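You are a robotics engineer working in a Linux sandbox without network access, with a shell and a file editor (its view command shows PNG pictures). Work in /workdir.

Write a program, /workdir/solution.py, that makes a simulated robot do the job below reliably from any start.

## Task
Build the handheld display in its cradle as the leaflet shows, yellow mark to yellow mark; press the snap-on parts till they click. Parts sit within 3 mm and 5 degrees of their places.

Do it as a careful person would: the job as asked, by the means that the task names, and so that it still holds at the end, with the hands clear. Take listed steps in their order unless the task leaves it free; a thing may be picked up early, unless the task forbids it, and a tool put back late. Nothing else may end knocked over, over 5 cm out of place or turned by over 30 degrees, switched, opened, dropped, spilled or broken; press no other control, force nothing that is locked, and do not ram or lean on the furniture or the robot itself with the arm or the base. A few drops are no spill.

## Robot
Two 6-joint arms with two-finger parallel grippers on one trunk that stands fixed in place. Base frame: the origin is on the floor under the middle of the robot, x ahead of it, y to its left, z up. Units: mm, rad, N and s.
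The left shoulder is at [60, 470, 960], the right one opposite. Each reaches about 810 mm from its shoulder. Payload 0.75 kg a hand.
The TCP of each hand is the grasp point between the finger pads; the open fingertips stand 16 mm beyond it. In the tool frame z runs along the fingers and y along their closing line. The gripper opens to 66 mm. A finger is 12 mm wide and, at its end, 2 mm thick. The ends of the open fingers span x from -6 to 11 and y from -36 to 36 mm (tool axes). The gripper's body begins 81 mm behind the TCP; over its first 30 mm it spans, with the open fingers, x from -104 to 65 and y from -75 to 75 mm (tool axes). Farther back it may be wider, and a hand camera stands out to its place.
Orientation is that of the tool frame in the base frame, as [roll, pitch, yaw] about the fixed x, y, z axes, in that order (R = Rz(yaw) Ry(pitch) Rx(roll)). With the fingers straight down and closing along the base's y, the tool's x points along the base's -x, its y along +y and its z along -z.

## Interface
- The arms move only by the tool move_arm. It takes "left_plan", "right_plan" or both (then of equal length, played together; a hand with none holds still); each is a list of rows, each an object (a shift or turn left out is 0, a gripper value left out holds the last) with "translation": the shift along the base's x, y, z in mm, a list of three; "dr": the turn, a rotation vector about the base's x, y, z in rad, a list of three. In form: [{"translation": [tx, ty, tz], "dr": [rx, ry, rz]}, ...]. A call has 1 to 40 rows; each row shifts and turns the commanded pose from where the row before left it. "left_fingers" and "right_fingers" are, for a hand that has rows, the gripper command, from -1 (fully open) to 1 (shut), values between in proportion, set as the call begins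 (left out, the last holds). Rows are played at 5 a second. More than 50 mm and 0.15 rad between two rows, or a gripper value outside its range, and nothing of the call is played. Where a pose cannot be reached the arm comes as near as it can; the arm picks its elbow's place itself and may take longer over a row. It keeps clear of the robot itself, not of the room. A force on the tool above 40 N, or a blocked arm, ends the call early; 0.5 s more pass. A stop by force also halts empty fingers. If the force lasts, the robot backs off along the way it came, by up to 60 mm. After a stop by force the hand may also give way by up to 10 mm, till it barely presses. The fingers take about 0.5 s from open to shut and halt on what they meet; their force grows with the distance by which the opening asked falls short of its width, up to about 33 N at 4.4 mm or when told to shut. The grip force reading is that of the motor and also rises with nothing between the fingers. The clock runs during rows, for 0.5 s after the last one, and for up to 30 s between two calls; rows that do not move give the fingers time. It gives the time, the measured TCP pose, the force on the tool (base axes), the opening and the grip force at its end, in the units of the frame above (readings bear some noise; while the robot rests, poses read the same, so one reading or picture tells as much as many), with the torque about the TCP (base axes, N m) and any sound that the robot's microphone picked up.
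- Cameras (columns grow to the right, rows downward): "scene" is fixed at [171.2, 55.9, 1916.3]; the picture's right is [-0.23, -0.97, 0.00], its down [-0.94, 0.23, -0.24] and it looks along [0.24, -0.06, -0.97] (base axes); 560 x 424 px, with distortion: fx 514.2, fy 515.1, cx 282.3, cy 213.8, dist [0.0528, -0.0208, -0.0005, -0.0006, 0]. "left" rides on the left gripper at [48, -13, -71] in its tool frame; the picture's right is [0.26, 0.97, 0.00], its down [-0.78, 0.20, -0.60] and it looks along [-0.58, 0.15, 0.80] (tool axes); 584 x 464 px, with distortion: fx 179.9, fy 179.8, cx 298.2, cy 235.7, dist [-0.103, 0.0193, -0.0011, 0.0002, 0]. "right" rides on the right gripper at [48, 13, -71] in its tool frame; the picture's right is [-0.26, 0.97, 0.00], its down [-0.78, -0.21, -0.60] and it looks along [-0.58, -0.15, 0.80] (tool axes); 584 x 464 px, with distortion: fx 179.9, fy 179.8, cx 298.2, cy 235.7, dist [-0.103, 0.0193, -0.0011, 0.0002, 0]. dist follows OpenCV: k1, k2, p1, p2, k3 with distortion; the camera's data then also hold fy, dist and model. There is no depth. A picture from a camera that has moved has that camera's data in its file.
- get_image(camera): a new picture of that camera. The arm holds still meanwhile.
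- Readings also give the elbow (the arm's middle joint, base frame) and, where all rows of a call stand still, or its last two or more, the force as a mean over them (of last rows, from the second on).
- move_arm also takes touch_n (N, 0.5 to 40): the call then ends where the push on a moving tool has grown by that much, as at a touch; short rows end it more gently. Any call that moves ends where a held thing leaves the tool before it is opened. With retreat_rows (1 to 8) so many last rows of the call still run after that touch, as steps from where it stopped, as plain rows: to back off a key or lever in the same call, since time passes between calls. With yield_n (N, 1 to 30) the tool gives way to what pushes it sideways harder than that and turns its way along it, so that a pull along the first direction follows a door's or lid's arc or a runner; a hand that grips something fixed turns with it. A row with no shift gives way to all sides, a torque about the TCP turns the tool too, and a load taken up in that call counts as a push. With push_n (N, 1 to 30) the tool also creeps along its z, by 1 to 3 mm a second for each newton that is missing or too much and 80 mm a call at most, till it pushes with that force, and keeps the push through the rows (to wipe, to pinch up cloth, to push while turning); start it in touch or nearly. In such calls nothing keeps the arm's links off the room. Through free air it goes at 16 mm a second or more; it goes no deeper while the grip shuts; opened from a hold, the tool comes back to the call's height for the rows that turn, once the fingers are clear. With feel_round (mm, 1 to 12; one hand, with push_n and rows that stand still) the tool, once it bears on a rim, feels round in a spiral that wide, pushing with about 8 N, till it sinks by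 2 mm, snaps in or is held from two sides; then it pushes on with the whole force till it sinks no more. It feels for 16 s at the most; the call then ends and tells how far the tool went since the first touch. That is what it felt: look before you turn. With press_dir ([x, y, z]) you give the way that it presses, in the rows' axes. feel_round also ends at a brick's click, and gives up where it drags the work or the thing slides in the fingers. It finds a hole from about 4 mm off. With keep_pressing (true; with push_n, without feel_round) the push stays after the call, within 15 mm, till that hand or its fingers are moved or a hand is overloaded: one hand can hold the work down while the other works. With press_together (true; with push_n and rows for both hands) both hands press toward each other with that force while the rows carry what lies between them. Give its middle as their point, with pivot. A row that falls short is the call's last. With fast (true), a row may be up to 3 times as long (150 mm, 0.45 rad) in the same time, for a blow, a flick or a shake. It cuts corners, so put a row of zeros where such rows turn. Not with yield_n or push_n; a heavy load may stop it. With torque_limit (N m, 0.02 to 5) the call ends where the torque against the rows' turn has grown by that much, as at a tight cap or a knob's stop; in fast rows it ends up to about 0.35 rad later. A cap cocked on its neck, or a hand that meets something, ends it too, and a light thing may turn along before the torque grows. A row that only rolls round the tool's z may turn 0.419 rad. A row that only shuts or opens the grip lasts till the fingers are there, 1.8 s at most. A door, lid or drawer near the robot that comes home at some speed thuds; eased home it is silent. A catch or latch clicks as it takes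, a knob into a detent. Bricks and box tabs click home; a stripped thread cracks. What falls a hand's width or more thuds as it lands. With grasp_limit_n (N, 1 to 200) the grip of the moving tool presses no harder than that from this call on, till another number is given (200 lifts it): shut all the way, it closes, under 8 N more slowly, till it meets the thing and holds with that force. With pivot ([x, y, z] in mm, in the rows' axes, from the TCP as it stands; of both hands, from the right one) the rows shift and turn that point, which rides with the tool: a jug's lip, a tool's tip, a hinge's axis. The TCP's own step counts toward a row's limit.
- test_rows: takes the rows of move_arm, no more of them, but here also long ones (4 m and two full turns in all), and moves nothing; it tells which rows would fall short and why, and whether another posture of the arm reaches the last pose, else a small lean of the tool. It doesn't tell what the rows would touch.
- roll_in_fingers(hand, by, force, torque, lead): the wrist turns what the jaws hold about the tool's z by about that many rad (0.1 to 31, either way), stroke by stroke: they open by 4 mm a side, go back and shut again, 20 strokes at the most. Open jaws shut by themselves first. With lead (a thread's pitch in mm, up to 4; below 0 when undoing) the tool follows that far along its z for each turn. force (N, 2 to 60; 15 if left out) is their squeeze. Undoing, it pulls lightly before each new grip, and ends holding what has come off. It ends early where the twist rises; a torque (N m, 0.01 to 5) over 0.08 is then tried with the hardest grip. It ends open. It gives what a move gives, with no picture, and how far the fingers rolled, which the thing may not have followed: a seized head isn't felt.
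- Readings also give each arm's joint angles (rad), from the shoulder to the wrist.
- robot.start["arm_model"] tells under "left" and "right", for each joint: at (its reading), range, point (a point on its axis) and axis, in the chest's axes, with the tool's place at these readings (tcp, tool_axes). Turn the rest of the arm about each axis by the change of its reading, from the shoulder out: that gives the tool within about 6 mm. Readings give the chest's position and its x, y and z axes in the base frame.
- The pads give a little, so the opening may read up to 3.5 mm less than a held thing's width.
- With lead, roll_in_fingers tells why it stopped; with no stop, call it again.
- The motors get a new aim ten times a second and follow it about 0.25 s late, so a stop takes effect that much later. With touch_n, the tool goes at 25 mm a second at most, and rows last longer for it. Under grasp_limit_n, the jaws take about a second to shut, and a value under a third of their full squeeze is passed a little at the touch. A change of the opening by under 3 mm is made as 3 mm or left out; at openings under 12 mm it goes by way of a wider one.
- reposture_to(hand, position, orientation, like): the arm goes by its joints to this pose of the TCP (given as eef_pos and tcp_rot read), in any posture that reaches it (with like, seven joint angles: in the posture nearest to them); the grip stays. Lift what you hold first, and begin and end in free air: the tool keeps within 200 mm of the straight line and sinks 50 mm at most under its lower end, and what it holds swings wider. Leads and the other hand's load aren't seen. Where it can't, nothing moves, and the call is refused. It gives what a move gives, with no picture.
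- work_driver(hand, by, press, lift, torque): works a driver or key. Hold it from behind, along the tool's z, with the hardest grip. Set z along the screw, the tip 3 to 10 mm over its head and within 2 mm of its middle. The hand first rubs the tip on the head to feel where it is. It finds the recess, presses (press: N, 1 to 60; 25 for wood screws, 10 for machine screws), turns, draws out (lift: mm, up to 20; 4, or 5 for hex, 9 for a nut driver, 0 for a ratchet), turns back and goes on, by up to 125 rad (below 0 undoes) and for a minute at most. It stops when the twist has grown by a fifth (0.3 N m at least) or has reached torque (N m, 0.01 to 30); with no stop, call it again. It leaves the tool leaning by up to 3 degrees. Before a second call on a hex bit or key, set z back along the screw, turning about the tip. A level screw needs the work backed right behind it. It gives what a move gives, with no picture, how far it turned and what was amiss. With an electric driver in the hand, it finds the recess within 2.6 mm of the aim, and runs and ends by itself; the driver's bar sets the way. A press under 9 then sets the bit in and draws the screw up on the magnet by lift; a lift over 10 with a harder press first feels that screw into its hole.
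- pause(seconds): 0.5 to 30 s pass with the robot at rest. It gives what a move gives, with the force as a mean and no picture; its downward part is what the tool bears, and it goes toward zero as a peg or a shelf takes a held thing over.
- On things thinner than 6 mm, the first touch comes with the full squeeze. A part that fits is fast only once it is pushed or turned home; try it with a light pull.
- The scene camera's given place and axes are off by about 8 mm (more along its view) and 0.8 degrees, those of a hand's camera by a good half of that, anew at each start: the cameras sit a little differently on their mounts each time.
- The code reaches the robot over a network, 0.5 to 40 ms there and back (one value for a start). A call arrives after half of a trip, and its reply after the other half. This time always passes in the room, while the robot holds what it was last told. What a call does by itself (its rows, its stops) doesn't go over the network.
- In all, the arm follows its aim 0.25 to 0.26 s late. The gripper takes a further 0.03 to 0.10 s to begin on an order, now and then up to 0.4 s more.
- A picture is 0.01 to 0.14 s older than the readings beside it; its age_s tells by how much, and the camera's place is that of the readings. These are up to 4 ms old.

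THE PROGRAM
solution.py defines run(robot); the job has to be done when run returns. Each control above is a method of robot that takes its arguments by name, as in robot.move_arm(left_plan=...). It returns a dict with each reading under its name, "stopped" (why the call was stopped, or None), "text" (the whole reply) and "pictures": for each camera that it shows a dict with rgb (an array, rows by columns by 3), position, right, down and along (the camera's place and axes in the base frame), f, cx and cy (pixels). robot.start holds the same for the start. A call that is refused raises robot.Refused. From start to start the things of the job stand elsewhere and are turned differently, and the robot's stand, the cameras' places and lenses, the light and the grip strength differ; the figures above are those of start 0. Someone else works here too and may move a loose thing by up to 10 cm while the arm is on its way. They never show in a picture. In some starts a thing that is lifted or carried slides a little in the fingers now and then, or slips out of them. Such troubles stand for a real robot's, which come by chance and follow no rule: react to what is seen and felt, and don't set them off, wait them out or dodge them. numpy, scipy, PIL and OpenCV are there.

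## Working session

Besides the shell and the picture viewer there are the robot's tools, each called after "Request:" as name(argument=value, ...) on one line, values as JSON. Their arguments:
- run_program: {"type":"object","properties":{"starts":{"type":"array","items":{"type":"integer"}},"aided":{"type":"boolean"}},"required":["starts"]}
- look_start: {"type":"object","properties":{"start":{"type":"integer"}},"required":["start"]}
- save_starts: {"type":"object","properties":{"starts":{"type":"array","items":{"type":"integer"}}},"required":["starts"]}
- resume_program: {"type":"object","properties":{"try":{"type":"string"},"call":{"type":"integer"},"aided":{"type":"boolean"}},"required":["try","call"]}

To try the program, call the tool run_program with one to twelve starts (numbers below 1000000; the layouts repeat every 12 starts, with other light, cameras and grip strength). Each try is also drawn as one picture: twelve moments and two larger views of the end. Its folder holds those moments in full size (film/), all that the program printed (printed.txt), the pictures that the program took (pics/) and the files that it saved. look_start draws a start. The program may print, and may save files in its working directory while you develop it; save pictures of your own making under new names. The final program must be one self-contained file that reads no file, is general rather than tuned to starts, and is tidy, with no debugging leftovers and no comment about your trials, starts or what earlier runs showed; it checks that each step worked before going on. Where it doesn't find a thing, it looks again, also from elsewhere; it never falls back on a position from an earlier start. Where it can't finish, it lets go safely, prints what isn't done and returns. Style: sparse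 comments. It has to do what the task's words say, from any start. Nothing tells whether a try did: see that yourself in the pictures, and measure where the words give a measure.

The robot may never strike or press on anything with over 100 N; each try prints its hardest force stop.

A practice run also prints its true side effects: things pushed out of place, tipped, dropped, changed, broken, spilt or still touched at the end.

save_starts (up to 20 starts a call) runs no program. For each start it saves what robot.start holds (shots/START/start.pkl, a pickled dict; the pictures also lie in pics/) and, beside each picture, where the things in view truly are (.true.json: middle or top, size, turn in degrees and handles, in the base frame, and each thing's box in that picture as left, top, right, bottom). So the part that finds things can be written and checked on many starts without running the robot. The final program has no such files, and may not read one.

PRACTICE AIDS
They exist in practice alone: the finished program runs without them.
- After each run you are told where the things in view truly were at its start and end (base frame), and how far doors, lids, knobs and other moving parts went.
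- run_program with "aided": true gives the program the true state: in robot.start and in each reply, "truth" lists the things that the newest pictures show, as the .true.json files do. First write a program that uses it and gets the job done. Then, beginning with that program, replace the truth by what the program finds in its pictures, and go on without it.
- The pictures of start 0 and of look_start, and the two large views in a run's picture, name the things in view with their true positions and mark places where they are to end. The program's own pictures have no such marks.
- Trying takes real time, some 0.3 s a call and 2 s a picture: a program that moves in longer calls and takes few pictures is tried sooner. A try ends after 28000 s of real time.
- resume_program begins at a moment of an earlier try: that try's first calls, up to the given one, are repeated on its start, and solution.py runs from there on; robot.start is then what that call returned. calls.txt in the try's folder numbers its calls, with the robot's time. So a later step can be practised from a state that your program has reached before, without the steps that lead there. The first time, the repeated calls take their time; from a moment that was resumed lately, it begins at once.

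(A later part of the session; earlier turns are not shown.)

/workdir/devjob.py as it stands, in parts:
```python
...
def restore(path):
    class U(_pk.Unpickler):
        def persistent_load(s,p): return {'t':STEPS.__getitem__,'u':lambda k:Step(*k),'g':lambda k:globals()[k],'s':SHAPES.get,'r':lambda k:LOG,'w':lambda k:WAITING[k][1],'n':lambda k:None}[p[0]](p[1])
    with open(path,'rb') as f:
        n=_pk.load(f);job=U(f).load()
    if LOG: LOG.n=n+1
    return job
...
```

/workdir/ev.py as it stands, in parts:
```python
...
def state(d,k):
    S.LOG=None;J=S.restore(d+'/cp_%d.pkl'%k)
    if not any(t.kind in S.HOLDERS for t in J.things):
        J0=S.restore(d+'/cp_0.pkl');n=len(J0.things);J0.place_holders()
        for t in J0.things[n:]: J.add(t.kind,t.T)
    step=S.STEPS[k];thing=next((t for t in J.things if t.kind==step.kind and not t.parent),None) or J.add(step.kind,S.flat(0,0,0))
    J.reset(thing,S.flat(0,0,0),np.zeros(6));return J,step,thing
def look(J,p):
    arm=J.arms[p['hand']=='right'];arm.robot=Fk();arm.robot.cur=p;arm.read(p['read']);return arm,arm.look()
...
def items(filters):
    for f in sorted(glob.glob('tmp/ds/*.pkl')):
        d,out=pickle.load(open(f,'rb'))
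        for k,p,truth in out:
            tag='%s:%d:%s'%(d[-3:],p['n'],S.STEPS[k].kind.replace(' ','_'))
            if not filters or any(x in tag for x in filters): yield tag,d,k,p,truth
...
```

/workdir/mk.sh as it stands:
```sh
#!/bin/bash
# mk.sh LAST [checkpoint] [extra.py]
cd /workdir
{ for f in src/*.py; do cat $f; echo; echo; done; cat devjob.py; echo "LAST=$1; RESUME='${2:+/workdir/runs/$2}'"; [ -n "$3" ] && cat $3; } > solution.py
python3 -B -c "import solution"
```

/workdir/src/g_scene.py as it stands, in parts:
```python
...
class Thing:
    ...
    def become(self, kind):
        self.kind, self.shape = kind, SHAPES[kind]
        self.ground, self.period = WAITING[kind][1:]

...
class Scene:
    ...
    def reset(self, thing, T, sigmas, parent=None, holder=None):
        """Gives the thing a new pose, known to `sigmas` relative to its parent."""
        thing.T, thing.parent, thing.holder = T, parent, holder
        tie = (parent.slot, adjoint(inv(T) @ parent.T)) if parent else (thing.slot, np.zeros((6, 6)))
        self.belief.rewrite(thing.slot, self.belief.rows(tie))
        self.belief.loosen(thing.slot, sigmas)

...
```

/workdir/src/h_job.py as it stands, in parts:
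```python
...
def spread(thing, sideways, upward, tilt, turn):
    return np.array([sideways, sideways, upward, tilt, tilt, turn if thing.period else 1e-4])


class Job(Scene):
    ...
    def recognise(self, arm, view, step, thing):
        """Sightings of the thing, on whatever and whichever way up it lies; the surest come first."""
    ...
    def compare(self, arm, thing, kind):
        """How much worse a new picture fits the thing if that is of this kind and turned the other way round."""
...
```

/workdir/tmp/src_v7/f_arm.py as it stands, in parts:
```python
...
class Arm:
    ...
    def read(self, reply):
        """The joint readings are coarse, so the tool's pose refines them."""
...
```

```bash
cd /workdir && sed -n 431,850p src/h_job.py
```

```text
            if kind in self.built:
                self.loosen(self.built[kind], play * np.array([1, 0.8, 0, 0, 0, 0.5 / self.built[kind].shape.high[0]]))

    @staticmethod
    def lower(arm, point, target, mouth=0, leeway=1.0):
        """Comes down in short steps till `point` of the hand is at `target`; lines up before it passes `mouth`.

        Returns the height that is left if something is in the way, and infinity if it could not line up.
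        """
        free, waits, owed, wanted = [arm.force[2]], 0, 0, np.inf
        for _ in range(40):
            miss = apply(arm.hand(), point) - target
            height, pressing = miss[2], arm.force[2] - np.clip(np.median(free), 2, 5)
            owed = 0.8 * owed + max(height - wanted, -owed)
            say("   nudge", miss, "F", arm.force)
            if height < 0.4 or pressing > 3.5 or owed > 6.5 and pressing > 1:
                break
            drop, over = min(height, 2.8), height - mouth
            if over > 0.3:
                free.append(arm.force[2])
                drop = min(drop, max(0.45 * over, 1.3))
            if 0.3 < over < 2.5 and norm(miss[:2]) > leeway:
                waits += 1
                if waits <= 3:
                    drop = max(0.3, over / 3)
                elif norm(miss[:2]) > 2 * leeway and mouth:
                    return np.inf
            wanted = height - drop
            arm.nudge(point, target + (0, 0, wanted))
        return height

    # ---- handling

    @staticmethod
    def holds(arm, step):
        return -4 < arm.opening - step.width < 2.5

    def check_hold(self, arm, step):
        if not self.holds(arm, step):
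            raise Lost("the %s is not in the fingers" % step.kind)

    def take(self, arm, step, thing, heading, lean, skew=0):
        grip = grip_pose(step, heading, lean, skew)
        clear = max(thing.shape.face - step.grip[1], 0) + abs(skew) * step.width
        self.make_way(arm)
        above = raised(thing.T @ grip, clear + 35)
        behind = shifted(above, -40 * np.r_[above[:2, 0] / norm(above[:2, 0]), 0])
        self.travel(arm, behind if not thing.parent and arm.solve(behind) is not None else above)
        arm.set_opening(wide(step))
        if not (self.inspect(arm, thing) or thing.parent):
            raise Lost("the %s is not where it was" % step.kind)
        if not thing.parent:
            arm.move(raised(thing.T @ grip, clear + 25), pace=12)
        arm.move(raised(thing.T @ grip, clear + 10), pace=8)
        # From straight above, the knob is hardly darker than its holder.
        if not (self.inspect(arm, thing) or thing.parent or step.kind == "knob"):
            raise Lost("the %s is not where it was" % step.kind)
        for _ in range(3):
            left = self.lower(arm, TIP, apply(thing.T @ grip, TIP))
            if left > (-1.2 if step.tilt else -2.5):
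                break
            arm.move(raised(thing.T @ grip, clear + 20), pace=8)
            arm.move(raised(thing.T @ grip, clear + 8), pace=8)
        if left > max(clear - 1.2, 4, min(2.5 - self.headroom(thing.T @ grip, arm.opening, thing), clear + 1)):
            raise Lost("the fingers do not get down beside the %s" % step.kind)
        arm.set_opening(0, rows=10, grasp_limit_n=step.squeeze)
        say("  gripped", arm.opening, arm.reply[arm.side + "_grip_force"], arm.force)
        self.check_hold(arm, step)
        squared = wrap(heading, np.pi / 2) * bool(thing.period) + gap(thing.T @ grip, arm.hand())[5]
        T = inv(arm.hand()) @ thing.T @ flat(0, 0, 0, squared)
        T[1, 3] = 0
        doubt = spread(thing, 0.7, 0.5, 0.015, 0.015) * [1, 0.2, 1, 1, 1, 1] * (3 if thing.parent else 1)
        doubt[3] += abs(skew) / 2
        thing.ground, thing.doubted, thing.held_as = [], [], step
        self.reset(thing, T, doubt, holder=arm)
        self.rise(arm)
        self.check_hold(arm, step)

    def home(self, thing):
        """Where the thing can wait with its edges free, if it has such a place."""
        for holder in self.things:
            if holder.kind == "panel holder" and thing.kind in PEDESTALS:
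                return holder.T @ flat(*HOLDERS[holder.kind][thing.kind], WAITING[thing.kind][0] - BENCH_Z)
        return self.spare_place if thing.kind == "cover" and "shell" in self.built else None

    def resting_places(self, arm, step, thing, rolls):
        """Batches of ways to lay the held thing down, each a cost and the hand's pose: its home, then the bare bench."""
        level, home = thing.T[:3, :3].T, self.home(thing)
        if home is not None:
            yield [(3 * turn * (thing.period > np.pi), home @ flat(0, 0, 0, turn) @ inv(thing.T)) for turn in (0, np.pi)]
        for roll in rolls:
            ways = []
            for turn in np.arange(24) * 15 * DEG:
                T = pose((0, 0, 0), rotation((0, 0, yaw_of(self.seat(step)) + turn)) @ rotation(-roll * level[:, 1]) @ level)
                lowest = np.vstack([apply(T @ thing.T, thing.shape.corners), apply(T, FINGERS[0].pts)])[:, 2].min()
                askew = abs(wrap(turn, thing.period if thing.kind == step.kind else np.pi)) if thing.period or roll else 0
                ways.append((3 * askew, shifted(T, self.free_spot(thing) - (*(T @ thing.T)[:2, 3], lowest))))
            yield ways

    def put_down(self, arm, step, thing, rolls=(0,)):
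        """Lays the held thing down where it is easy to take again, rolled by the first of `rolls` that can be done."""
        for ways in self.resting_places(arm, step, thing, rolls):
            ways = [(cost + norm(gap(hand, arm.hand())[3:]), hand) for cost, hand in ways
                    if arm.at_ease(hand, 90) and self.headroom(raised(hand, 2), wide(step), thing) > 0]
            if ways:
                break
        else:
            raise Trouble("there is no place to put the %s" % step.kind)
        hand = min(ways, key=lambda way: way[0])[1]
        say("  put down", hand[:3, 3], hand[:3, 2])
        if len(rolls) > 1:
            self.rise(arm, CARRY + 40)
            arm.move(raised(hand, 90))
        self.travel(arm, raised(hand, 16))
        if self.lower(arm, TIP, apply(hand, TIP) + (0, 0, 0.7)) > 0.4:
            arm.shift((0, 0, 3))
        arm.set_opening(wide(step), rows=5)
        self.reset(thing, thing.pose(), spread(thing, 2, 1, 0.02, 0.03))
        self.rise(arm)

    def slide(self, arm, step, held):
        """Pushes the low corner of a part, `held` in the hand, into the pocket's. Returns its height if it got there."""
        seat, (_, corner, way) = self.seat(step), self.entry(arm, step)
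        for _ in range(6):
            T = inv(seat) @ arm.hand() @ held
            lack = ((corner - apply(T, corner)) * np.sign(corner))[:2].max() + 0.5
            say("   slide", apply(T, corner) - corner, "F", arm.force)
            if lack < 0.3 or arm.force[2] > 9:
                break
            arm.shift(way * min(lack + 0.5, 2))
        T = inv(seat) @ arm.hand() @ held
        return apply(T, corner)[2] if norm(T[:2, 3]) < 3.5 else np.inf

    def put(self, arm, step, thing, turn):
        """Brings the held part down on to its seat and lets go; where it meets an edge, it goes up and tries again."""
        def goal(height):
            return raised(self.entry(arm, step)[0] @ flat(0, 0, 0, turn) @ inv(thing.T), height)

        def report(word):
            say("  " + word, untwist(inv(self.seat(step) @ flat(0, 0, 0, turn)) @ thing.pose()) * [1, 1, 1, 1e3, 1e3, 1e3])

        for attempt in range(7):
            self.belief.loosen(thing.slot, 0.3 * self.slack(thing) * (attempt > 0))
            self.travel(arm, pose((*self.backdrop(thing)[:2], max(CARRY, goal(25)[2, 3])), goal(0)[:3, :3]))
            self.check_hold(arm, step)
            self.inspect(arm, thing)
            for height in (30, 11):
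                self.travel(arm, goal(step.mouth + height))
                self.check_hold(arm, step)
                self.inspect(arm, thing, 0.6, loose=False)
            report("hover")
            T, corner, _ = self.entry(arm, step)
            beyond = 1.5 if step.tilt else 0
            aside = 0.7 * np.array([np.cos(2.4 * attempt), np.sin(2.4 * attempt), 0]) * (attempt > 1)
            point = apply(thing.T @ flat(0, 0, 0, -turn), corner)
            left = self.lower(arm, point, apply(T, corner) + aside - (0, 0, beyond), step.mouth - step.leave + beyond,
                              0.9 if step.tilt else 0.6)
            if step.tilt and left - beyond < step.short + 1:
                left = self.slide(arm, step, thing.T @ flat(0, 0, 0, -turn))
            self.jostle()
            report("down")
            if left < step.short or arm.clicked:
                break
            self.rise(arm, arm.hand()[2, 3] + 30)
        else:
            raise Trouble("the %s does not go in" % step.kind)
        self.check_hold(arm, step)
        arm.set_opening(step.spread, rows=5)

    def settle(self, step, thing, loose):
        """From now on the thing is taken to lie in its seat."""
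        self.jostle()
        self.reset(thing, self.seat(step), spread(thing, 0.8, 1.2, 0.004, 0.02) * (1 if loose else 0.4), self.built[step.base])

    def overlook(self, arm, step, thing):
        """Looks straight down on a part in its seat, with the fingers out of the way. Returns how far off it lies."""
        self.rise(arm)
        arm.set_opening(66)
        over = shifted(arm.hand(), (thing.T[:3, 3] - arm.camera()[:3, 3]) * [1, 1, 0])
        if arm.solve(over) is not None:
            arm.move(over)
        seen = self.inspect(arm, thing, 0.33)
        off = untwist(inv(self.seat(step)) @ thing.T)
        say("  left", seen, off * [1, 1, 1, 1e3, 1e3, 1e3])
        return np.abs(off[:2]).max() + abs(off[5]) * thing.shape.high[0] * bool(thing.period) if seen else np.inf

    def touch(self, arm, spot, opening, heading, lean):
        """Rests the fingertips on the origin of the frame `spot`."""
        hand = spot @ flat(0, 0, 0, heading) @ pose((0, 0, 0), leaning(0, lean)) @ pose(-TIP)
        for _ in range(3):
            self.rise(arm, hand[2, 3] + 28)
            if abs(arm.opening - opening) > 3:
                arm.set_opening(opening, rows=6, grasp_limit_n=20)
            self.travel(arm, raised(hand, 16))
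            if self.lower(arm, TIP, apply(hand, TIP) - (0, 0, 6), 7, 0.9) < np.inf:
                say("  touch", apply(inv(spot) @ arm.hand(), TIP))
                return
        raise Trouble("the fingers cannot be lined up")

    def lies_flat(self, arm, step, thing, heading, lean):
        """Feels the part's height at two opposite corners, and wipes one that is left on the rim into the pocket."""
        _, corner, way = self.entry(arm, step)
        for side in SIDES:
            spot = self.seat(step) @ pose(0.55 * side * corner + (0, 0, thing.shape.face))
            for _ in range(3):
                self.touch(arm, spot, 0, heading, lean)
                arm.bear(3)
                height = apply(inv(spot) @ arm.hand(), TIP)[2]
                say("  height", side, height, arm.force)
                if height < 1.1:
                    break
                arm.bear(3, np.tile(-side * 1.5 * way, (8, 1)))
                say("  rubbed", apply(inv(spot) @ arm.hand(), TIP), arm.force)
            else:
                return False
        return True

    def bring(self, step, thing, plan):
        arm, lean, skew, taking, putting = plan
        say(step.kind, arm.side, np.array([lean, skew, taking, putting]) / DEG)
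        if thing.period <= np.pi:
            turn = taking - putting * bool(thing.period)
            thing.T, taking = thing.T @ flat(0, 0, 0, turn), taking - turn
        self.take(arm, step, thing, taking, lean, skew)
        arm.clicked = False
        self.put(arm, step, thing, putting - taking)

    def finish(self, step, thing, plan):
        """Sees to it that a part which lies in its seat is home, and checks that."""
        arm, lean, _, _, heading = plan
        self.settle(step, thing, not arm.clicked)
        if step.tilt:
            sits = self.lies_flat(arm, step, thing, heading, lean)
            self.settle(step, thing, not sits)
            self.overlook(arm, step, thing)
        elif step.press:
            for _ in range(2):
                if not arm.clicked:
                    self.overlook(arm, step, thing)
                    self.touch(arm, thing.T @ pose((0, 0, step.press[1])), step.press[0], heading, lean)
                    arm.press(TIP)
                    self.settle(step, thing, not arm.clicked)
            sits = arm.clicked
            if self.overlook(arm, step, thing) == np.inf and not sits:
                raise Lost("the %s is not in its place" % step.kind)
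        else:
            off = self.overlook(arm, step, thing)
            if off == np.inf:
                raise Lost("the %s is not in its place" % step.kind)
            sits = off < 2.2
        if not sits:
            raise Trouble("the %s does not sit right" % step.kind)
        self.built[step.kind] = thing

    # ---- parts that have strayed

    def vantage(self, thing, side):
        """An arm and a pose from which its camera has a clear view of one end of a tipped part."""
        middle, ways = apply(thing.T, (0, 0, thing.shape.face / 2)), []
        for far, arm, turn, lean in product((1, 1.3), self.arms, (-20, 25, 70), (10, 25, 38)):
            eye = apply(thing.T, far * np.array([side * 120, 0, 130]))
            goal = pose(eye, leaning(bearing(arm, eye) - arm.sign * turn * DEG, lean * DEG)) @ pose(-arm.mount[:3, 3])
            x, y, z = apply(inv(goal @ arm.mount), middle) / norm(middle - eye)
            fingers = [(shape, goal @ pose((0, 33 * way, 0))) for way, shape in zip(SIDES, FINGERS)]
            rays = apply(thing.T, 2 * thing.shape.corners) - eye
            if (z > 0.6 and y < 0.45 and (cast(fingers, eye, rays / norm(rays)[:, None])[2] < 0).all()
                    and arm.sign * eye[1] > -150 and arm.at_ease(goal, 20) and self.headroom(goal, 66, thing) > 12):
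                ways.append((far - z + (arm.sign * eye[1] < -60), arm, goal))
        return min(ways, key=lambda way: way[0])[1:] if ways else None

    def look_at_ends(self, thing):
        """Tells the foot of a tipped part from its top. Returns whether both could be looked at."""
        views, odds = [self.vantage(thing, side) for side in SIDES], 1
        for arm, goal in views if all(views) else ():
            self.approach(arm, goal)
            odds *= self.compare(arm, thing, thing.kind)
        if odds < 1:
            self.turn_round(thing, thing.kind)
        return all(views)

    @staticmethod
    def grips(step, thing):
        """Ways to grip a stray: the heading in degrees, the step that holds it so, and how high the gripped sides are."""
        size, top = thing.shape.high, thing.shape.face
        height = step.grip[1] if thing.kind == step.kind else top - 4 if top > 20 and thing.kind in FLIPPED else top / 2 - 3.5
        for heading, room in product(range(0, 360, 90 if thing.period else 15), (14, 6)):
            length, width = size[:2] if heading % 180 == 0 or not thing.period else size[1::-1]
            for back in (3, 0.45 * length, -0.45 * length)[:3 if length > 20 else 1] if width < 30 else ():
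                held = step._replace(width=2 * width, grip=(back, height), room=room)
                yield from ((heading + off, held, top) for off in (0, -20, 20)[:3 if thing.kind in TIPPED and room > 6 else 1])
            if thing.kind == "board" and heading % 180 == 0:
                yield heading, step._replace(width=40, grip=(-27 * np.cos(heading * DEG), 3.5), room=room), 12

    def retrieve(self, step, thing):
        """Takes a part by any grip and lays it down in the open, rolled towards upright if the grip allows."""
        if thing.kind in FLIPPED or thing.kind == "tipped spacer":
            rolling = (0, 180) if thing.period else range(0, 360, 15)
        else:
            rolling = (180,) if thing.kind in TIPPED and self.look_at_ends(thing) else ()
        ways = []
        for (heading, held, top), lean in product(self.grips(step, thing), (12, 24, 32, 38)):
            hand = thing.T @ grip_pose(held, heading * DEG, lean * DEG)
            for arm in self.arms:
                if way := self.ease(arm, hand, wide(held), thing):
                    purchase = top - held.grip[1] + min(self.headroom(hand, wide(held), thing), 0)
                    useful = heading in rolling and lean > 20
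                    cost = (way[0] + abs(lean - (38 if useful else 31)) / 6 + abs(held.grip[0]) / 20 + 4 * (not useful)
                            + 4 * np.clip(3.5 - purchase, 0, 8) + 1.5 * (held.room < 14) + 2 * bool(thing.period and heading % 90))
                    ways.append((cost + self.chance.uniform(0, thing.tries), arm, held, heading * DEG, lean * DEG, useful, purchase))
        if not ways:
            raise Trouble("no grip on the %s is within reach" % thing.kind)
        cost, arm, held, heading, lean, useful, purchase = min(ways, key=lambda way: way[0])
        say("retrieve", thing.kind, arm.side, round(cost, 1), held.width, held.grip, held.room, heading / DEG, lean / DEG, useful, round(purchase, 1))
        if not thing.period:
            thing.T, heading = thing.T @ flat(0, 0, 0, heading), 0
        self.take(arm, held, thing, heading, lean)
        most = 124 if thing.kind in FLIPPED else 88
        self.put_down(arm, held._replace(room=14), thing, np.r_[most:55:-4, 0] * DEG if useful else (0,))

    def shift_cover(self):
        """A spacer can fall in through the waiting cover's window."""
        for cover in self.things:
            if cover.kind == "cover" and not cover.strayed:
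                cover.strayed = True
                try:
                    self.retrieve(next(step for step in STEPS if step.kind == "cover"), cover)
                except Trouble:
                    self.recover(cover)
                    self.reset(cover, flat(*cover.pose()[:2, 3], BENCH_Z, yaw_of(cover.pose())), spread(cover, 3, 0, 0, 0.03))

    def recover(self, thing):
        """Lays down what is still held and draws the hands back."""
        arm = thing.holder
        if arm and self.holds(arm, thing.held_as):
            self.put_down(arm, thing.held_as, thing)
        for arm in self.arms:
            if arm.opening > 2 and arm.reply[arm.side + "_grip_force"] > 2:
                arm.set_opening(arm.opening + 10, rows=5)
            self.rise(arm)

    def attempt(self, step, thing, lost):
        """One go at fitting a part. Returns False if the part could only be laid ready."""
        if lost:
            self.find(step, thing)
        plan = self.plan(step, thing) if thing.kind == step.kind else None
        if plan:
            arm, lean, skew, heading, _ = plan
            off = untwist(inv(self.seat(step)) @ thing.T)
            askew = abs(wrap(off[5], thing.period)) * thing.shape.high[0] if thing.period else 0
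            sunk = min(step.grip[1], 0) - 1 if self.home(thing) is None else -1
            if lost and norm(off[:2]) + askew < 2 and abs(off[2]) < 4:
                self.make_way(arm)
                self.travel(arm, raised(self.seat(step) @ grip_pose(step, plan[4], lean), 60))
                arm.clicked = False
            elif not lost or self.headroom(thing.T @ grip_pose(step, heading, lean, skew), wide(step), thing) > sunk:
                self.bring(step, thing, plan)
            else:
                plan = None
        self.finish(step, thing, plan) if plan else self.retrieve(step, thing)
        return bool(plan)

    def install(self, step):
        thing = next((t for t in self.things if t.kind == step.kind and not t.parent), None)
        lost = thing is None
        thing = thing or self.add(step.kind, flat(*self.seat(step)[:2, 3], 0))
        for _ in range(12):
            try:
                if self.attempt(step, thing, lost):
                    return
                lost = True
            except Trouble as trouble:
                print(trouble)
                say("TROUBLE", trouble)
                lost, thing.tries = isinstance(trouble, Lost) or lost and not thing.parent, thing.tries + 1
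                if thing.tries > 7:
                    break
                try:
                    self.recover(thing)
                    if lost and thing.tries > 2 and step.kind == "spacer":
                        self.shift_cover()
                except Trouble:
                    lost = True
        raise Trouble("the %s could not be fitted" % step.kind)

    def prepare(self):
        found = []
        for arm in self.arms:
            arm.take_control(arm.solve(station(arm, PARK)))
        for arm in self.arms:
            self.fit_fingers(arm, arm.look())
            self.calibrate(arm)
            found += self.survey(arm)
            arm.move(station(arm, PARK))
        self.assign(found)
        self.place_holders()

    def withdraw(self):
        """Lays down what is still held and takes both hands clear of the work."""
        for arm in self.arms:
            if arm.command is not None:
                with suppress(Trouble, arm.robot.Refused):
                    for thing in self.things:
                        if thing.holder is arm:
                            self.recover(thing)
                with suppress(Trouble, arm.robot.Refused):
                    self.park(arm)


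def run(robot):
    job, remaining = Job(robot), list(STEPS)
    try:
        job.prepare()
        while remaining:
            job.install(remaining[0])
            remaining.pop(0)
    except (Trouble, robot.Refused) as trouble:
        print("Stopped: %s. Not fitted: %s." % (trouble, ", ".join(step.kind for step in remaining)))
    job.withdraw()
```

```bash
cd /workdir && cat devjob.py exp20.py exp16.py rs.py edit.py; cat ev.py
```

```text
import pickle as _pk, os as _os, time as _tm
np.set_printoptions(precision=1,suppress=True,linewidth=200)
class Log:
    def __init__(s,robot,n=0):
        s.r=robot; s.start=robot.start; s.Refused=robot.Refused; s.f=open('log.pkl','wb'); s.n=n; s.tag=''
        s.put('start',{},robot.start)
    def put(s,name,k,r):
        s.last=r
        _pk.dump((s.n,name,s.tag,k,r),s.f); s.f.flush(); s.n+=1
    def __getattr__(s,name):
        def call(**k):
            r=getattr(s.r,name)(**k); s.put(name,k,r)
            t=r.get('text','')
            for key in ('sound','Sound','hear','click'):
                if key in t: say('   TEXT',[l for l in t.split('\n') if key in l][:2]);break
            return r
        return call
ALLENDS=False;LOG=None;_F=None;_V=None
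def say(*a):
    global _F
    if _F is None: _F=open('say.txt','w')
    print(LOG.n-1 if LOG else '',*a,file=_F,flush=True)
def _ids():
    d={id(v):('g',k) for k,v in globals().items() if isinstance(v,type) and v.__module__==Job.__module__}
    d.update({id(v):('s',k) for k,v in SHAPES.items()});d[id(LOG)]=('r',0)
    d.update({id(v[1]):('w',k) for k,v in WAITING.items() if v[1]})
    return d
def save(job,name):
    ids=_ids()
    class P(_pk.Pickler):
        def persistent_id(s,o): return ('t',STEPS.index(o)) if isinstance(o,Step) and o in STEPS else ('u',tuple(o)) if isinstance(o,Step) else ('n',0) if isinstance(o,(Fit,View)) else ids.get(id(o))
    with open('cp_%s.pkl'%name,'wb') as f:
        _pk.dump(LOG.n-1,f);P(f).dump(job)
    say('CHECKPOINT',name)
def restore(path):
    class U(_pk.Unpickler):
        def persistent_load(s,p): return {'t':STEPS.__getitem__,'u':lambda k:Step(*k),'g':lambda k:globals()[k],'s':SHAPES.get,'r':lambda k:LOG,'w':lambda k:WAITING[k][1],'n':lambda k:None}[p[0]](p[1])
    with open(path,'rb') as f:
        n=_pk.load(f);job=U(f).load()
    if LOG: LOG.n=n+1
    return job
_measure=Scene.measure
def _m(self,arm,view,thing,*a,**k):
    global _V
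    thing.surprise=0;T0=thing.pose();t=_tm.time()
    ok=_measure(self,arm,view,thing,*a,**k);f=thing.fit
    say('     see',thing.kind,'OK' if ok else 'NO','%.2f n%d s%.0f'%(f.score,f.count,thing.surprise),untwist(inv(T0)@f.frame)*[1,1,1,1e3,1e3,1e3])
    if _V is None: _V=open('fits.pkl','wb')
    if f.count>=5: _pk.dump((LOG.n-1,arm.side,thing.kind,ok,f.edges.uv+f.edges.normal*0,f.agree,view.T,f.frame,arm.hand(),arm.opening,[(t.kind,t.pose()) for t in self.things]),_V);_V.flush()
    return ok
Scene.measure=_m
def run(robot):
    global LOG
    LOG=robot=Log(robot)
    if 'arm_model' in robot.start and not RESUME:
        job=Job(robot);job.prepare();first=0
    else:
        job=restore(RESUME);first=int(RESUME.split('_')[-1][:-4].strip('p'))
    main(job,first)
def truth(*word):
    return [(t['name'][-9:],t['centre'],t.get('yaw'),t.get('tilt')) for t in LOG.last.get('truth',[]) if any(w in t['name'] for w in word)]
def main(job,first):
    try:
        for k in range(first,LAST):
            save(job,k);job.install(STEPS[k])
        save(job,LAST);say('ALL DONE')
    except Trouble as e: print('GAVE UP',e);say('GAVE UP',e)
    job.withdraw()
SWEEP=6
KEY={'knob':'wheel','red cap':'red key','yellow cap':'yellow key','green cap':'green key','cover':'front cover'}
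def tr(kind): return truth(KEY.get(kind,kind))
DROP={'rows':None}
_play=Arm.play
def _p(self,rows,**o):
    th=DROP.get('thing')
    if DROP['rows'] is not None and th.holder is self and not o:
        k=DROP['rows']
        if len(rows)==1: DROP['rows']=0
        if k<len(rows) or len(rows)==1:
            DROP['rows']=None;origin=self.hand()[:3,3]
            if k>0 and len(rows)>1: _play(self,rows[:k])
            at=self.hand()[:3,3];f=self.side+'_fingers'
            try:
                _play(self,(rows[k:k+7] if len(rows)>1 else [])+[{}]*2,**{f:float(np.clip(1-(self.opening+7)/33,-1,1))})
                _play(self,[{}]*3,**{f:1.0})
            except Lost: pass
            say('DROPPED',th.kind,at,self.hand()[:3,3]);self.lose_control();self.origin=origin
            raise Lost('harness drop')
        DROP['rows']-=len(rows)
    return _play(self,rows,**o)
Arm.play=_p
def main(job,first):
    rng=np.random.default_rng(int(abs(job.things[1].T[0,3])*1e4))
    chosen=set(rng.choice([k for k in range(18) if k!=10],NDROP,replace=False).tolist()) if not FIXED else FIXED
    say('chosen',sorted(chosen))
    for k in range(first,LAST):
        save(job,k);step=STEPS[k]
        if k in chosen:
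            DROP['thing']=next((t for t in job.things if t.kind==step.kind and not t.parent),None)
            DROP['rows']=int(rng.integers(6,58)) if DROP['thing'] else None
        try:
            job.install(step)
            if k in chosen: say('RESULT ok',k,step.kind,tr(step.kind))
        except Trouble as e:
            say('RESULT FAIL',k,step.kind,tr(step.kind))
            if step.kind in('shell','board','frame'): break
            for t in job.things:
                if t.kind.endswith(step.kind) and t.tries:
                    try: job.recover(t)
                    except Trouble: pass
                    t.holder=None;t.parent=job.built['cradle']
        DROP['rows']=None
    say('ALL DONE');job.withdraw()
NDROP=6;FIXED=None
class Done(Exception): pass
KEY={'knob':'wheel','red cap':'red key','yellow cap':'yellow key','green cap':'green key'}
def tr(kind): return [t for t in truth(KEY.get(kind,kind))]
def main(job,first):
    odd=int([t for t in job.things if t.kind=='shell'][0].T[0,3]>380)
    for s in STEPS:
        if s.kind in('shell','board','frame'):
            t=copy(job.built['cradle']);t.T=job.seat(s);job.built[s.kind]=t
    class B(dict):
        def __contains__(s,k): return k=='cradle'
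    job.built=B(job.built)
    for kind in (('speaker','red cap','screen','bezel','diffuser'),('battery','knob','green cap','spacer','board'))[odd]:
        step=[s for s in STEPS if s.kind==kind][0];state={'n':0}
        def put(arm,step,thing,turn):
            state['n']+=1
            if state['n']>1:
                job.put_down(arm,step,thing)
                if not thing.home:
                    pass
                raise Done
            spot=job.free_spot(thing);out=bearing(arm,spot)
            job.rise(arm,CARRY+40)
            if kind in('diffuser','board'): arm.move(pose((*spot[:2],790),leaning(out-arm.sign*.5,.5)))
            else:
                arm.move(pose((*spot[:2],880),leaning(out-arm.sign*.5+np.pi,-95*DEG)));arm.move(raised(arm.hand(),-50))
            arm.set_opening(66,rows=6);say('DROPPED',kind,tr(kind));job.rise(arm,880);arm.move(station(arm,SURVEY[0]))
            thing.holder=None;thing.T=flat(*spot)
            raise Lost('harness')
        job.put=put
        try: job.install(step)
        except Done: say('RESULT ok',kind,tr(kind))
        except Trouble as e: say('RESULT FAIL',kind,tr(kind))
        th=[t for t in job.things if t.kind.endswith(kind)][0]
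        if not th.home and th.kind==kind:
            try:
                arm,lean,skew,a,b=job.plan(step,th);job.take(arm,step,th,a,lean,skew)
                h=shifted(job.built['cradle'].T,(0,(-20 if kind=='speaker' else 0),9))@inv(th.T)
                h=pose(h[:3,3]*0+(500,-10,775),arm.hand()[:3,:3]);job.travel(arm,h);job.lower(arm,TIP,apply(h,TIP)-(0,0,10));arm.set_opening(wide(step));job.reset(th,th.pose(),spread(th,2,1,.02,.03));job.rise(arm)
            except Exception as e: say('aside',e)
    for arm in job.arms: job.park(arm)
# rs.py RUN : per drop summary
import sys,re
from lib import *
KEY={'knob':'wheel','red cap':'red key','yellow cap':'yellow key','green cap':'green key','cover':'front cover'}
for d in sorted(glob.glob('/workdir/runs/'+sys.argv[1]+'*')):
    T={e[0]:e[4].get('truth',[]) for e in loadlog(d) if e[1]=='get_image'}
    S=open(d+'/say.txt').read().split('\n');print('==',d[-12:]);cur=None
    for l in S:
        m=re.match(r'(\d+) (DROPPED (.*?) \[|TROUBLE the part slipped|RESULT|  adopt|retrieve|CHECKPOINT)',l)
        k=re.match(r'\d+ ([a-z][a-z ]+) (left|right) \[',l)
        if k and not k.group(1).startswith('retr'): kind=k.group(1)
        if not m: continue
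        n=int(m.group(1))
        if 'DROPPED' in l or 'slipped' in l and not cur:
            cur=n;k=min(x for x in T if x>n)
            print(' ',n,kind,'hand',re.findall(r'\[[^\]]*\]',l)[:1],'->',[(t['centre'],t.get('yaw'),t.get('tilt')) for t in T[k] if KEY.get(kind,kind) in t['name']][-4:])
        elif 'RESULT' in l: print('    ',' '.join(l.split()[:4]),'calls',n-(cur or n))
        elif 'CHECKPOINT' in l: cur=None
def sub(f,*pairs):
    import glob
    f=glob.glob('/workdir/src/%s_*.py'%f)[0] if len(f)==1 else f
    s=open(f).read()
    for a,b in pairs:
        assert s.count(a)>=1,(f,a)
        s=s.replace(a,b)
    open(f,'w').write(s)
def cut(f,a,b,new):
    import glob
    f=glob.glob('/workdir/src/%s_*.py'%f)[0] if len(f)==1 else f
    s=open(f).read();i=s.index(a);j=s.index(b,i) if b else len(s)
    open(f,'w').write(s[:i]+new+s[j:])
# ev.py [filter...] : offline recognise on the search pictures
import sys,time,os,importlib
from lib import *
import solution as S
from multiprocessing import Pool
S.say=lambda *a:None;S.Scene.measure=S._measure
class Fk:
    def get_image(s,camera): return {'pictures':{camera:s.cur},'text':''}
def state(d,k):
    S.LOG=None;J=S.restore(d+'/cp_%d.pkl'%k)
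    if not any(t.kind in S.HOLDERS for t in J.things):
        J0=S.restore(d+'/cp_0.pkl');n=len(J0.things);J0.place_holders()
        for t in J0.things[n:]: J.add(t.kind,t.T)
    step=S.STEPS[k];thing=next((t for t in J.things if t.kind==step.kind and not t.parent),None) or J.add(step.kind,S.flat(0,0,0))
    J.reset(thing,S.flat(0,0,0),np.zeros(6));return J,step,thing
def look(J,p):
    arm=J.arms[p['hand']=='right'];arm.robot=Fk();arm.robot.cur=p;arm.read(p['read']);return arm,arm.look()
def cls(t,kind):
    a=t.get('tilt',0);return kind if a<50 or kind=='spacer' and a>130 or kind in('light guide','diffuser') else ('tipped ' if a<130 else 'flipped ')+kind
def label(J,thing,kind,T,truth,base):
    c=S.apply(T,(0,0,S.SHAPES[kind].face/2))
    for t in truth:
        if np.hypot(*(c[:2]-t['centre'][:2]))<12 and not any(np.hypot(*(o.T[:2,3]-t['centre'][:2]))<7 for o in J.things if o is not thing and o.kind==base):
            return ('T' if cls(t,base)==kind else 'c')+('%+d'%round(S.apply(T,(S.SHAPES[kind].low+S.SHAPES[kind].high)/2)[2]-t['centre'][2]))
    return 'x'
def items(filters):
    for f in sorted(glob.glob('tmp/ds/*.pkl')):
        d,out=pickle.load(open(f,'rb'))
        for k,p,truth in out:
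            tag='%s:%d:%s'%(d[-3:],p['n'],S.STEPS[k].kind.replace(' ','_'))
            if not filters or any(x in tag for x in filters): yield tag,d,k,p,truth
def one(a):
    tag,d,k,p,truth=a;J,step,thing=state(d,k);arm,v=look(J,p);t=time.time()
    found=J.recognise(arm,v,step,thing);seen=[];txt=[]
    for s in found:
        l=label(J,thing,s.kind,s.T,truth,step.kind);key=l[0] if l!='x' else None
        if key in seen and key or len(txt)>3: continue
        seen.append(key);txt.append('%s %.2f%s'%(l,s.mark,'' if l[0]=='T' else ' %s%s'%(s.kind[:3],'' if l!='x' else s.T[:3,3].round().astype(int).tolist())))
    tt=[t for t in truth if not any(np.hypot(*(o.T[:2,3]-t['centre'][:2]))<7 for o in J.things if o is not thing and o.kind==step.kind)]
    return '%s %.0fs %s | %s'%(tag,time.time()-t,'t%d'%tt[0].get('tilt',0) if tt else 'unseen',' '.join(txt))
if __name__=='__main__':
    with Pool(2) as P:
        for r in P.imap(one,items(sys.argv[1:])): print(r,flush=True)
```

```bash
cd /workdir && python3 - <<'E'
s=open('ev.py').read()
s=s.replace("    if not any(t.kind in S.HOLDERS for t in J.things):\n        J0=S.restore(d+'/cp_0.pkl');","    for t in J.things: t.__dict__.setdefault('strayed',False);t.__dict__.setdefault('doubted',[])\n    J.__dict__.setdefault('spare_place',None)\n    if not any(t.kind in S.HOLDERS for t in J.things):\n        J0=S.restore(d+'/cp_0.pkl');")
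open('ev.py','w').write(s)
E
./mk.sh 18 && time python3 ev.py battery knob board 2>&1 | tail -50
```

```text
148:185:battery 8s t0 | T+1 0.81
148:189:battery 7s t0 | T+0 0.81
149:185:battery 8s t0 | T+1 0.80 x 0.09 bat[490, 10, 753] x 0.09 bat[491, 11, 751]
149:190:battery 6s t0 | T-1 0.82
149:1653:knob 12s unseen | x 0.43 kno[401, -10, 740] x 0.43 kno[401, -10, 740] x 0.28 kno[402, -12, 746] x 0.21 tip[488, 7, 781]
149:1657:knob 9s unseen | x 0.15 tip[502, 19, 781] x 0.15 tip[504, 18, 781] x 0.13 tip[489, 17, 781] x 0.13 tip[501, 22, 781]
149:1662:knob 7s unseen | x 0.30 kno[401, -10, 740] x 0.30 kno[401, -10, 740] x 0.20 kno[401, -11, 746] x 0.10 tip[486, -1, 781]
149:1668:knob 11s unseen | x 0.43 kno[400, -9, 740] x 0.42 kno[399, -10, 740] x 0.41 kno[399, -10, 740] x 0.38 kno[398, -10, 740]
149:1672:knob 11s unseen | x 0.14 kno[490, -1, 781] x 0.13 tip[487, 18, 781] x 0.12 tip[501, 23, 781] x 0.12 tip[501, 23, 781]
149:1678:knob 11s unseen | x 0.49 kno[400, -10, 740] x 0.47 kno[400, -10, 740] x 0.46 kno[399, -9, 740] x 0.45 kno[399, -9, 740]
149:1688:knob 10s unseen | x 0.44 kno[399, -9, 740] x 0.44 kno[399, -9, 740] x 0.44 kno[399, -9, 740] x 0.18 tip[502, 16, 781]
151:165:battery 6s t0 | x 0.69 bat[428, -319, 740] x 0.69 bat[428, -320, 741] x 0.66 bat[428, -319, 740] x 0.41 bat[428, -319, 740]
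151:169:battery 5s t0 | x 0.79 bat[428, -319, 739] x 0.79 bat[428, -319, 739] x 0.79 bat[428, -319, 739] x 0.78 bat[428, -318, 740]
151:459:board 22s t15 | T+0 0.55 c-13 0.34 fli x 0.31 fli[435, -33, 731] x 0.27 fli[435, -43, 733]
151:462:board 22s t15 | T+0 0.52 c-14 0.28 fli x 0.27 fli[434, -35, 731] x 0.22 fli[433, -43, 734]
151:468:board 20s t15 | T+0 0.42 c-13 0.25 fli x 0.17 fli[443, -6, 739] x 0.15 fli[439, -65, 732]
151:473:board 21s t15 | T+0 0.62 x 0.40 fli[440, -32, 731] x 0.39 fli[441, -34, 735] x 0.37 fli[443, -36, 740]
151:498:board 19s t15 | T+0 0.57 c-16 0.36 fli x 0.28 fli[424, -32, 731] x 0.24 fli[426, -43, 731]
151:502:board 19s t15 | T+0 0.51 c-24 0.33 fli x 0.21 fli[432, -40, 731] x 0.18 fli[438, -63, 730]
151:508:board 20s t15 | T+0 0.41 c-12 0.22 fli
152:534:board 19s t169 | T-1 0.63 x 0.44 fli[407, 313, 733] x 0.35 fli[409, 303, 732] x 0.33 fli[410, 299, 732]
152:539:board 19s t169 | T-1 0.63 x 0.42 fli[410, 316, 733] x 0.41 fli[401, 306, 732] x 0.41 fli[402, 308, 732]
152:544:board 18s t169 | x 0.27 fli[404, 311, 732] x 0.26 fli[408, 311, 731] x 0.25 fli[409, 315, 733] x 0.24 fli[398, 313, 726]
152:549:board 18s t169 | T+0 0.57 x 0.37 fli[412, 316, 732] x 0.34 fli[421, 350, 731] x 0.30 fli[405, 310, 732]
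152:554:board 19s t169 | T-1 0.63 x 0.47 fli[416, 341, 731] x 0.41 fli[411, 317, 734] x 0.39 fli[423, 352, 733]
152:559:board 15s t169 | 
152:563:board 16s t169 | T-1 0.63 x 0.44 fli[407, 314, 734] x 0.36 fli[409, 308, 732] x 0.36 fli[412, 305, 732]
real	3m12.663s
user	6m17.924s
sys	0m0.698s
```

```bash
cd /workdir && cat > t61.py <<'E'
from ev import *
S.say=print
for tag,d,k,p,truth in items(['battery','cap']):
    J,step,thing=state(d,k);arm,v=look(J,p)
    if p['read'][arm.side+'_eef_pos'][2]>830: continue
    S.say=lambda *a:None
    found=J.recognise(arm,v,step,thing)
    if not found or found[0].mark<0.35 or found[0].kind not in S.TWO_FACED: continue
    s=found[0];thing.become(s.kind);thing.ground,thing.strayed=[],True
    J.reset(thing,s.T,S.spread(thing,2,2.5,.01,1/thing.shape.high[0]))
    r=J.compare(arm,thing,'flipped '+s.kind)
    print(tag,round(s.mark,2),s.T[:3,3].round(),'ratio %.2f'%r,[(t['centre'],t.get('tilt')) for t in truth],flush=True)
E
time python3 t61.py
```

```text
142:1026:yellow_cap 0.67 [ 670. -285.  746.] ratio 3.74 [([675.0, -281.0, 752.0], 0)]
142:1131:green_cap 0.75 [400.  24. 740.] ratio 3.04 [([403.0, 26.0, 746.0], 0)]
148:189:battery 0.81 [375.  -1. 740.] ratio 1.11 [([380.0, -1.0, 745.0], 0)]
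148:958:yellow_cap 0.64 [ 517. -142.  740.] ratio 0.63 [([521.0, -144.0, 746.0], 180)]
149:190:battery 0.82 [375.  -0. 739.] ratio 1.17 [([379.0, 0.0, 745.0], 0)]
151:169:battery 0.79 [ 428. -319.  739.] ratio 1.22 [([438.0, -312.0, 745.0], 0)]
real	0m56.034s
user	1m5.396s
sys	0m0.304s
```

```bash
cd /workdir && sed -i 's/^SWEEP=6/SWEEP=12/' exp20.py && ./mk.sh 18 "" exp20.py
```

```text
(no output)
```

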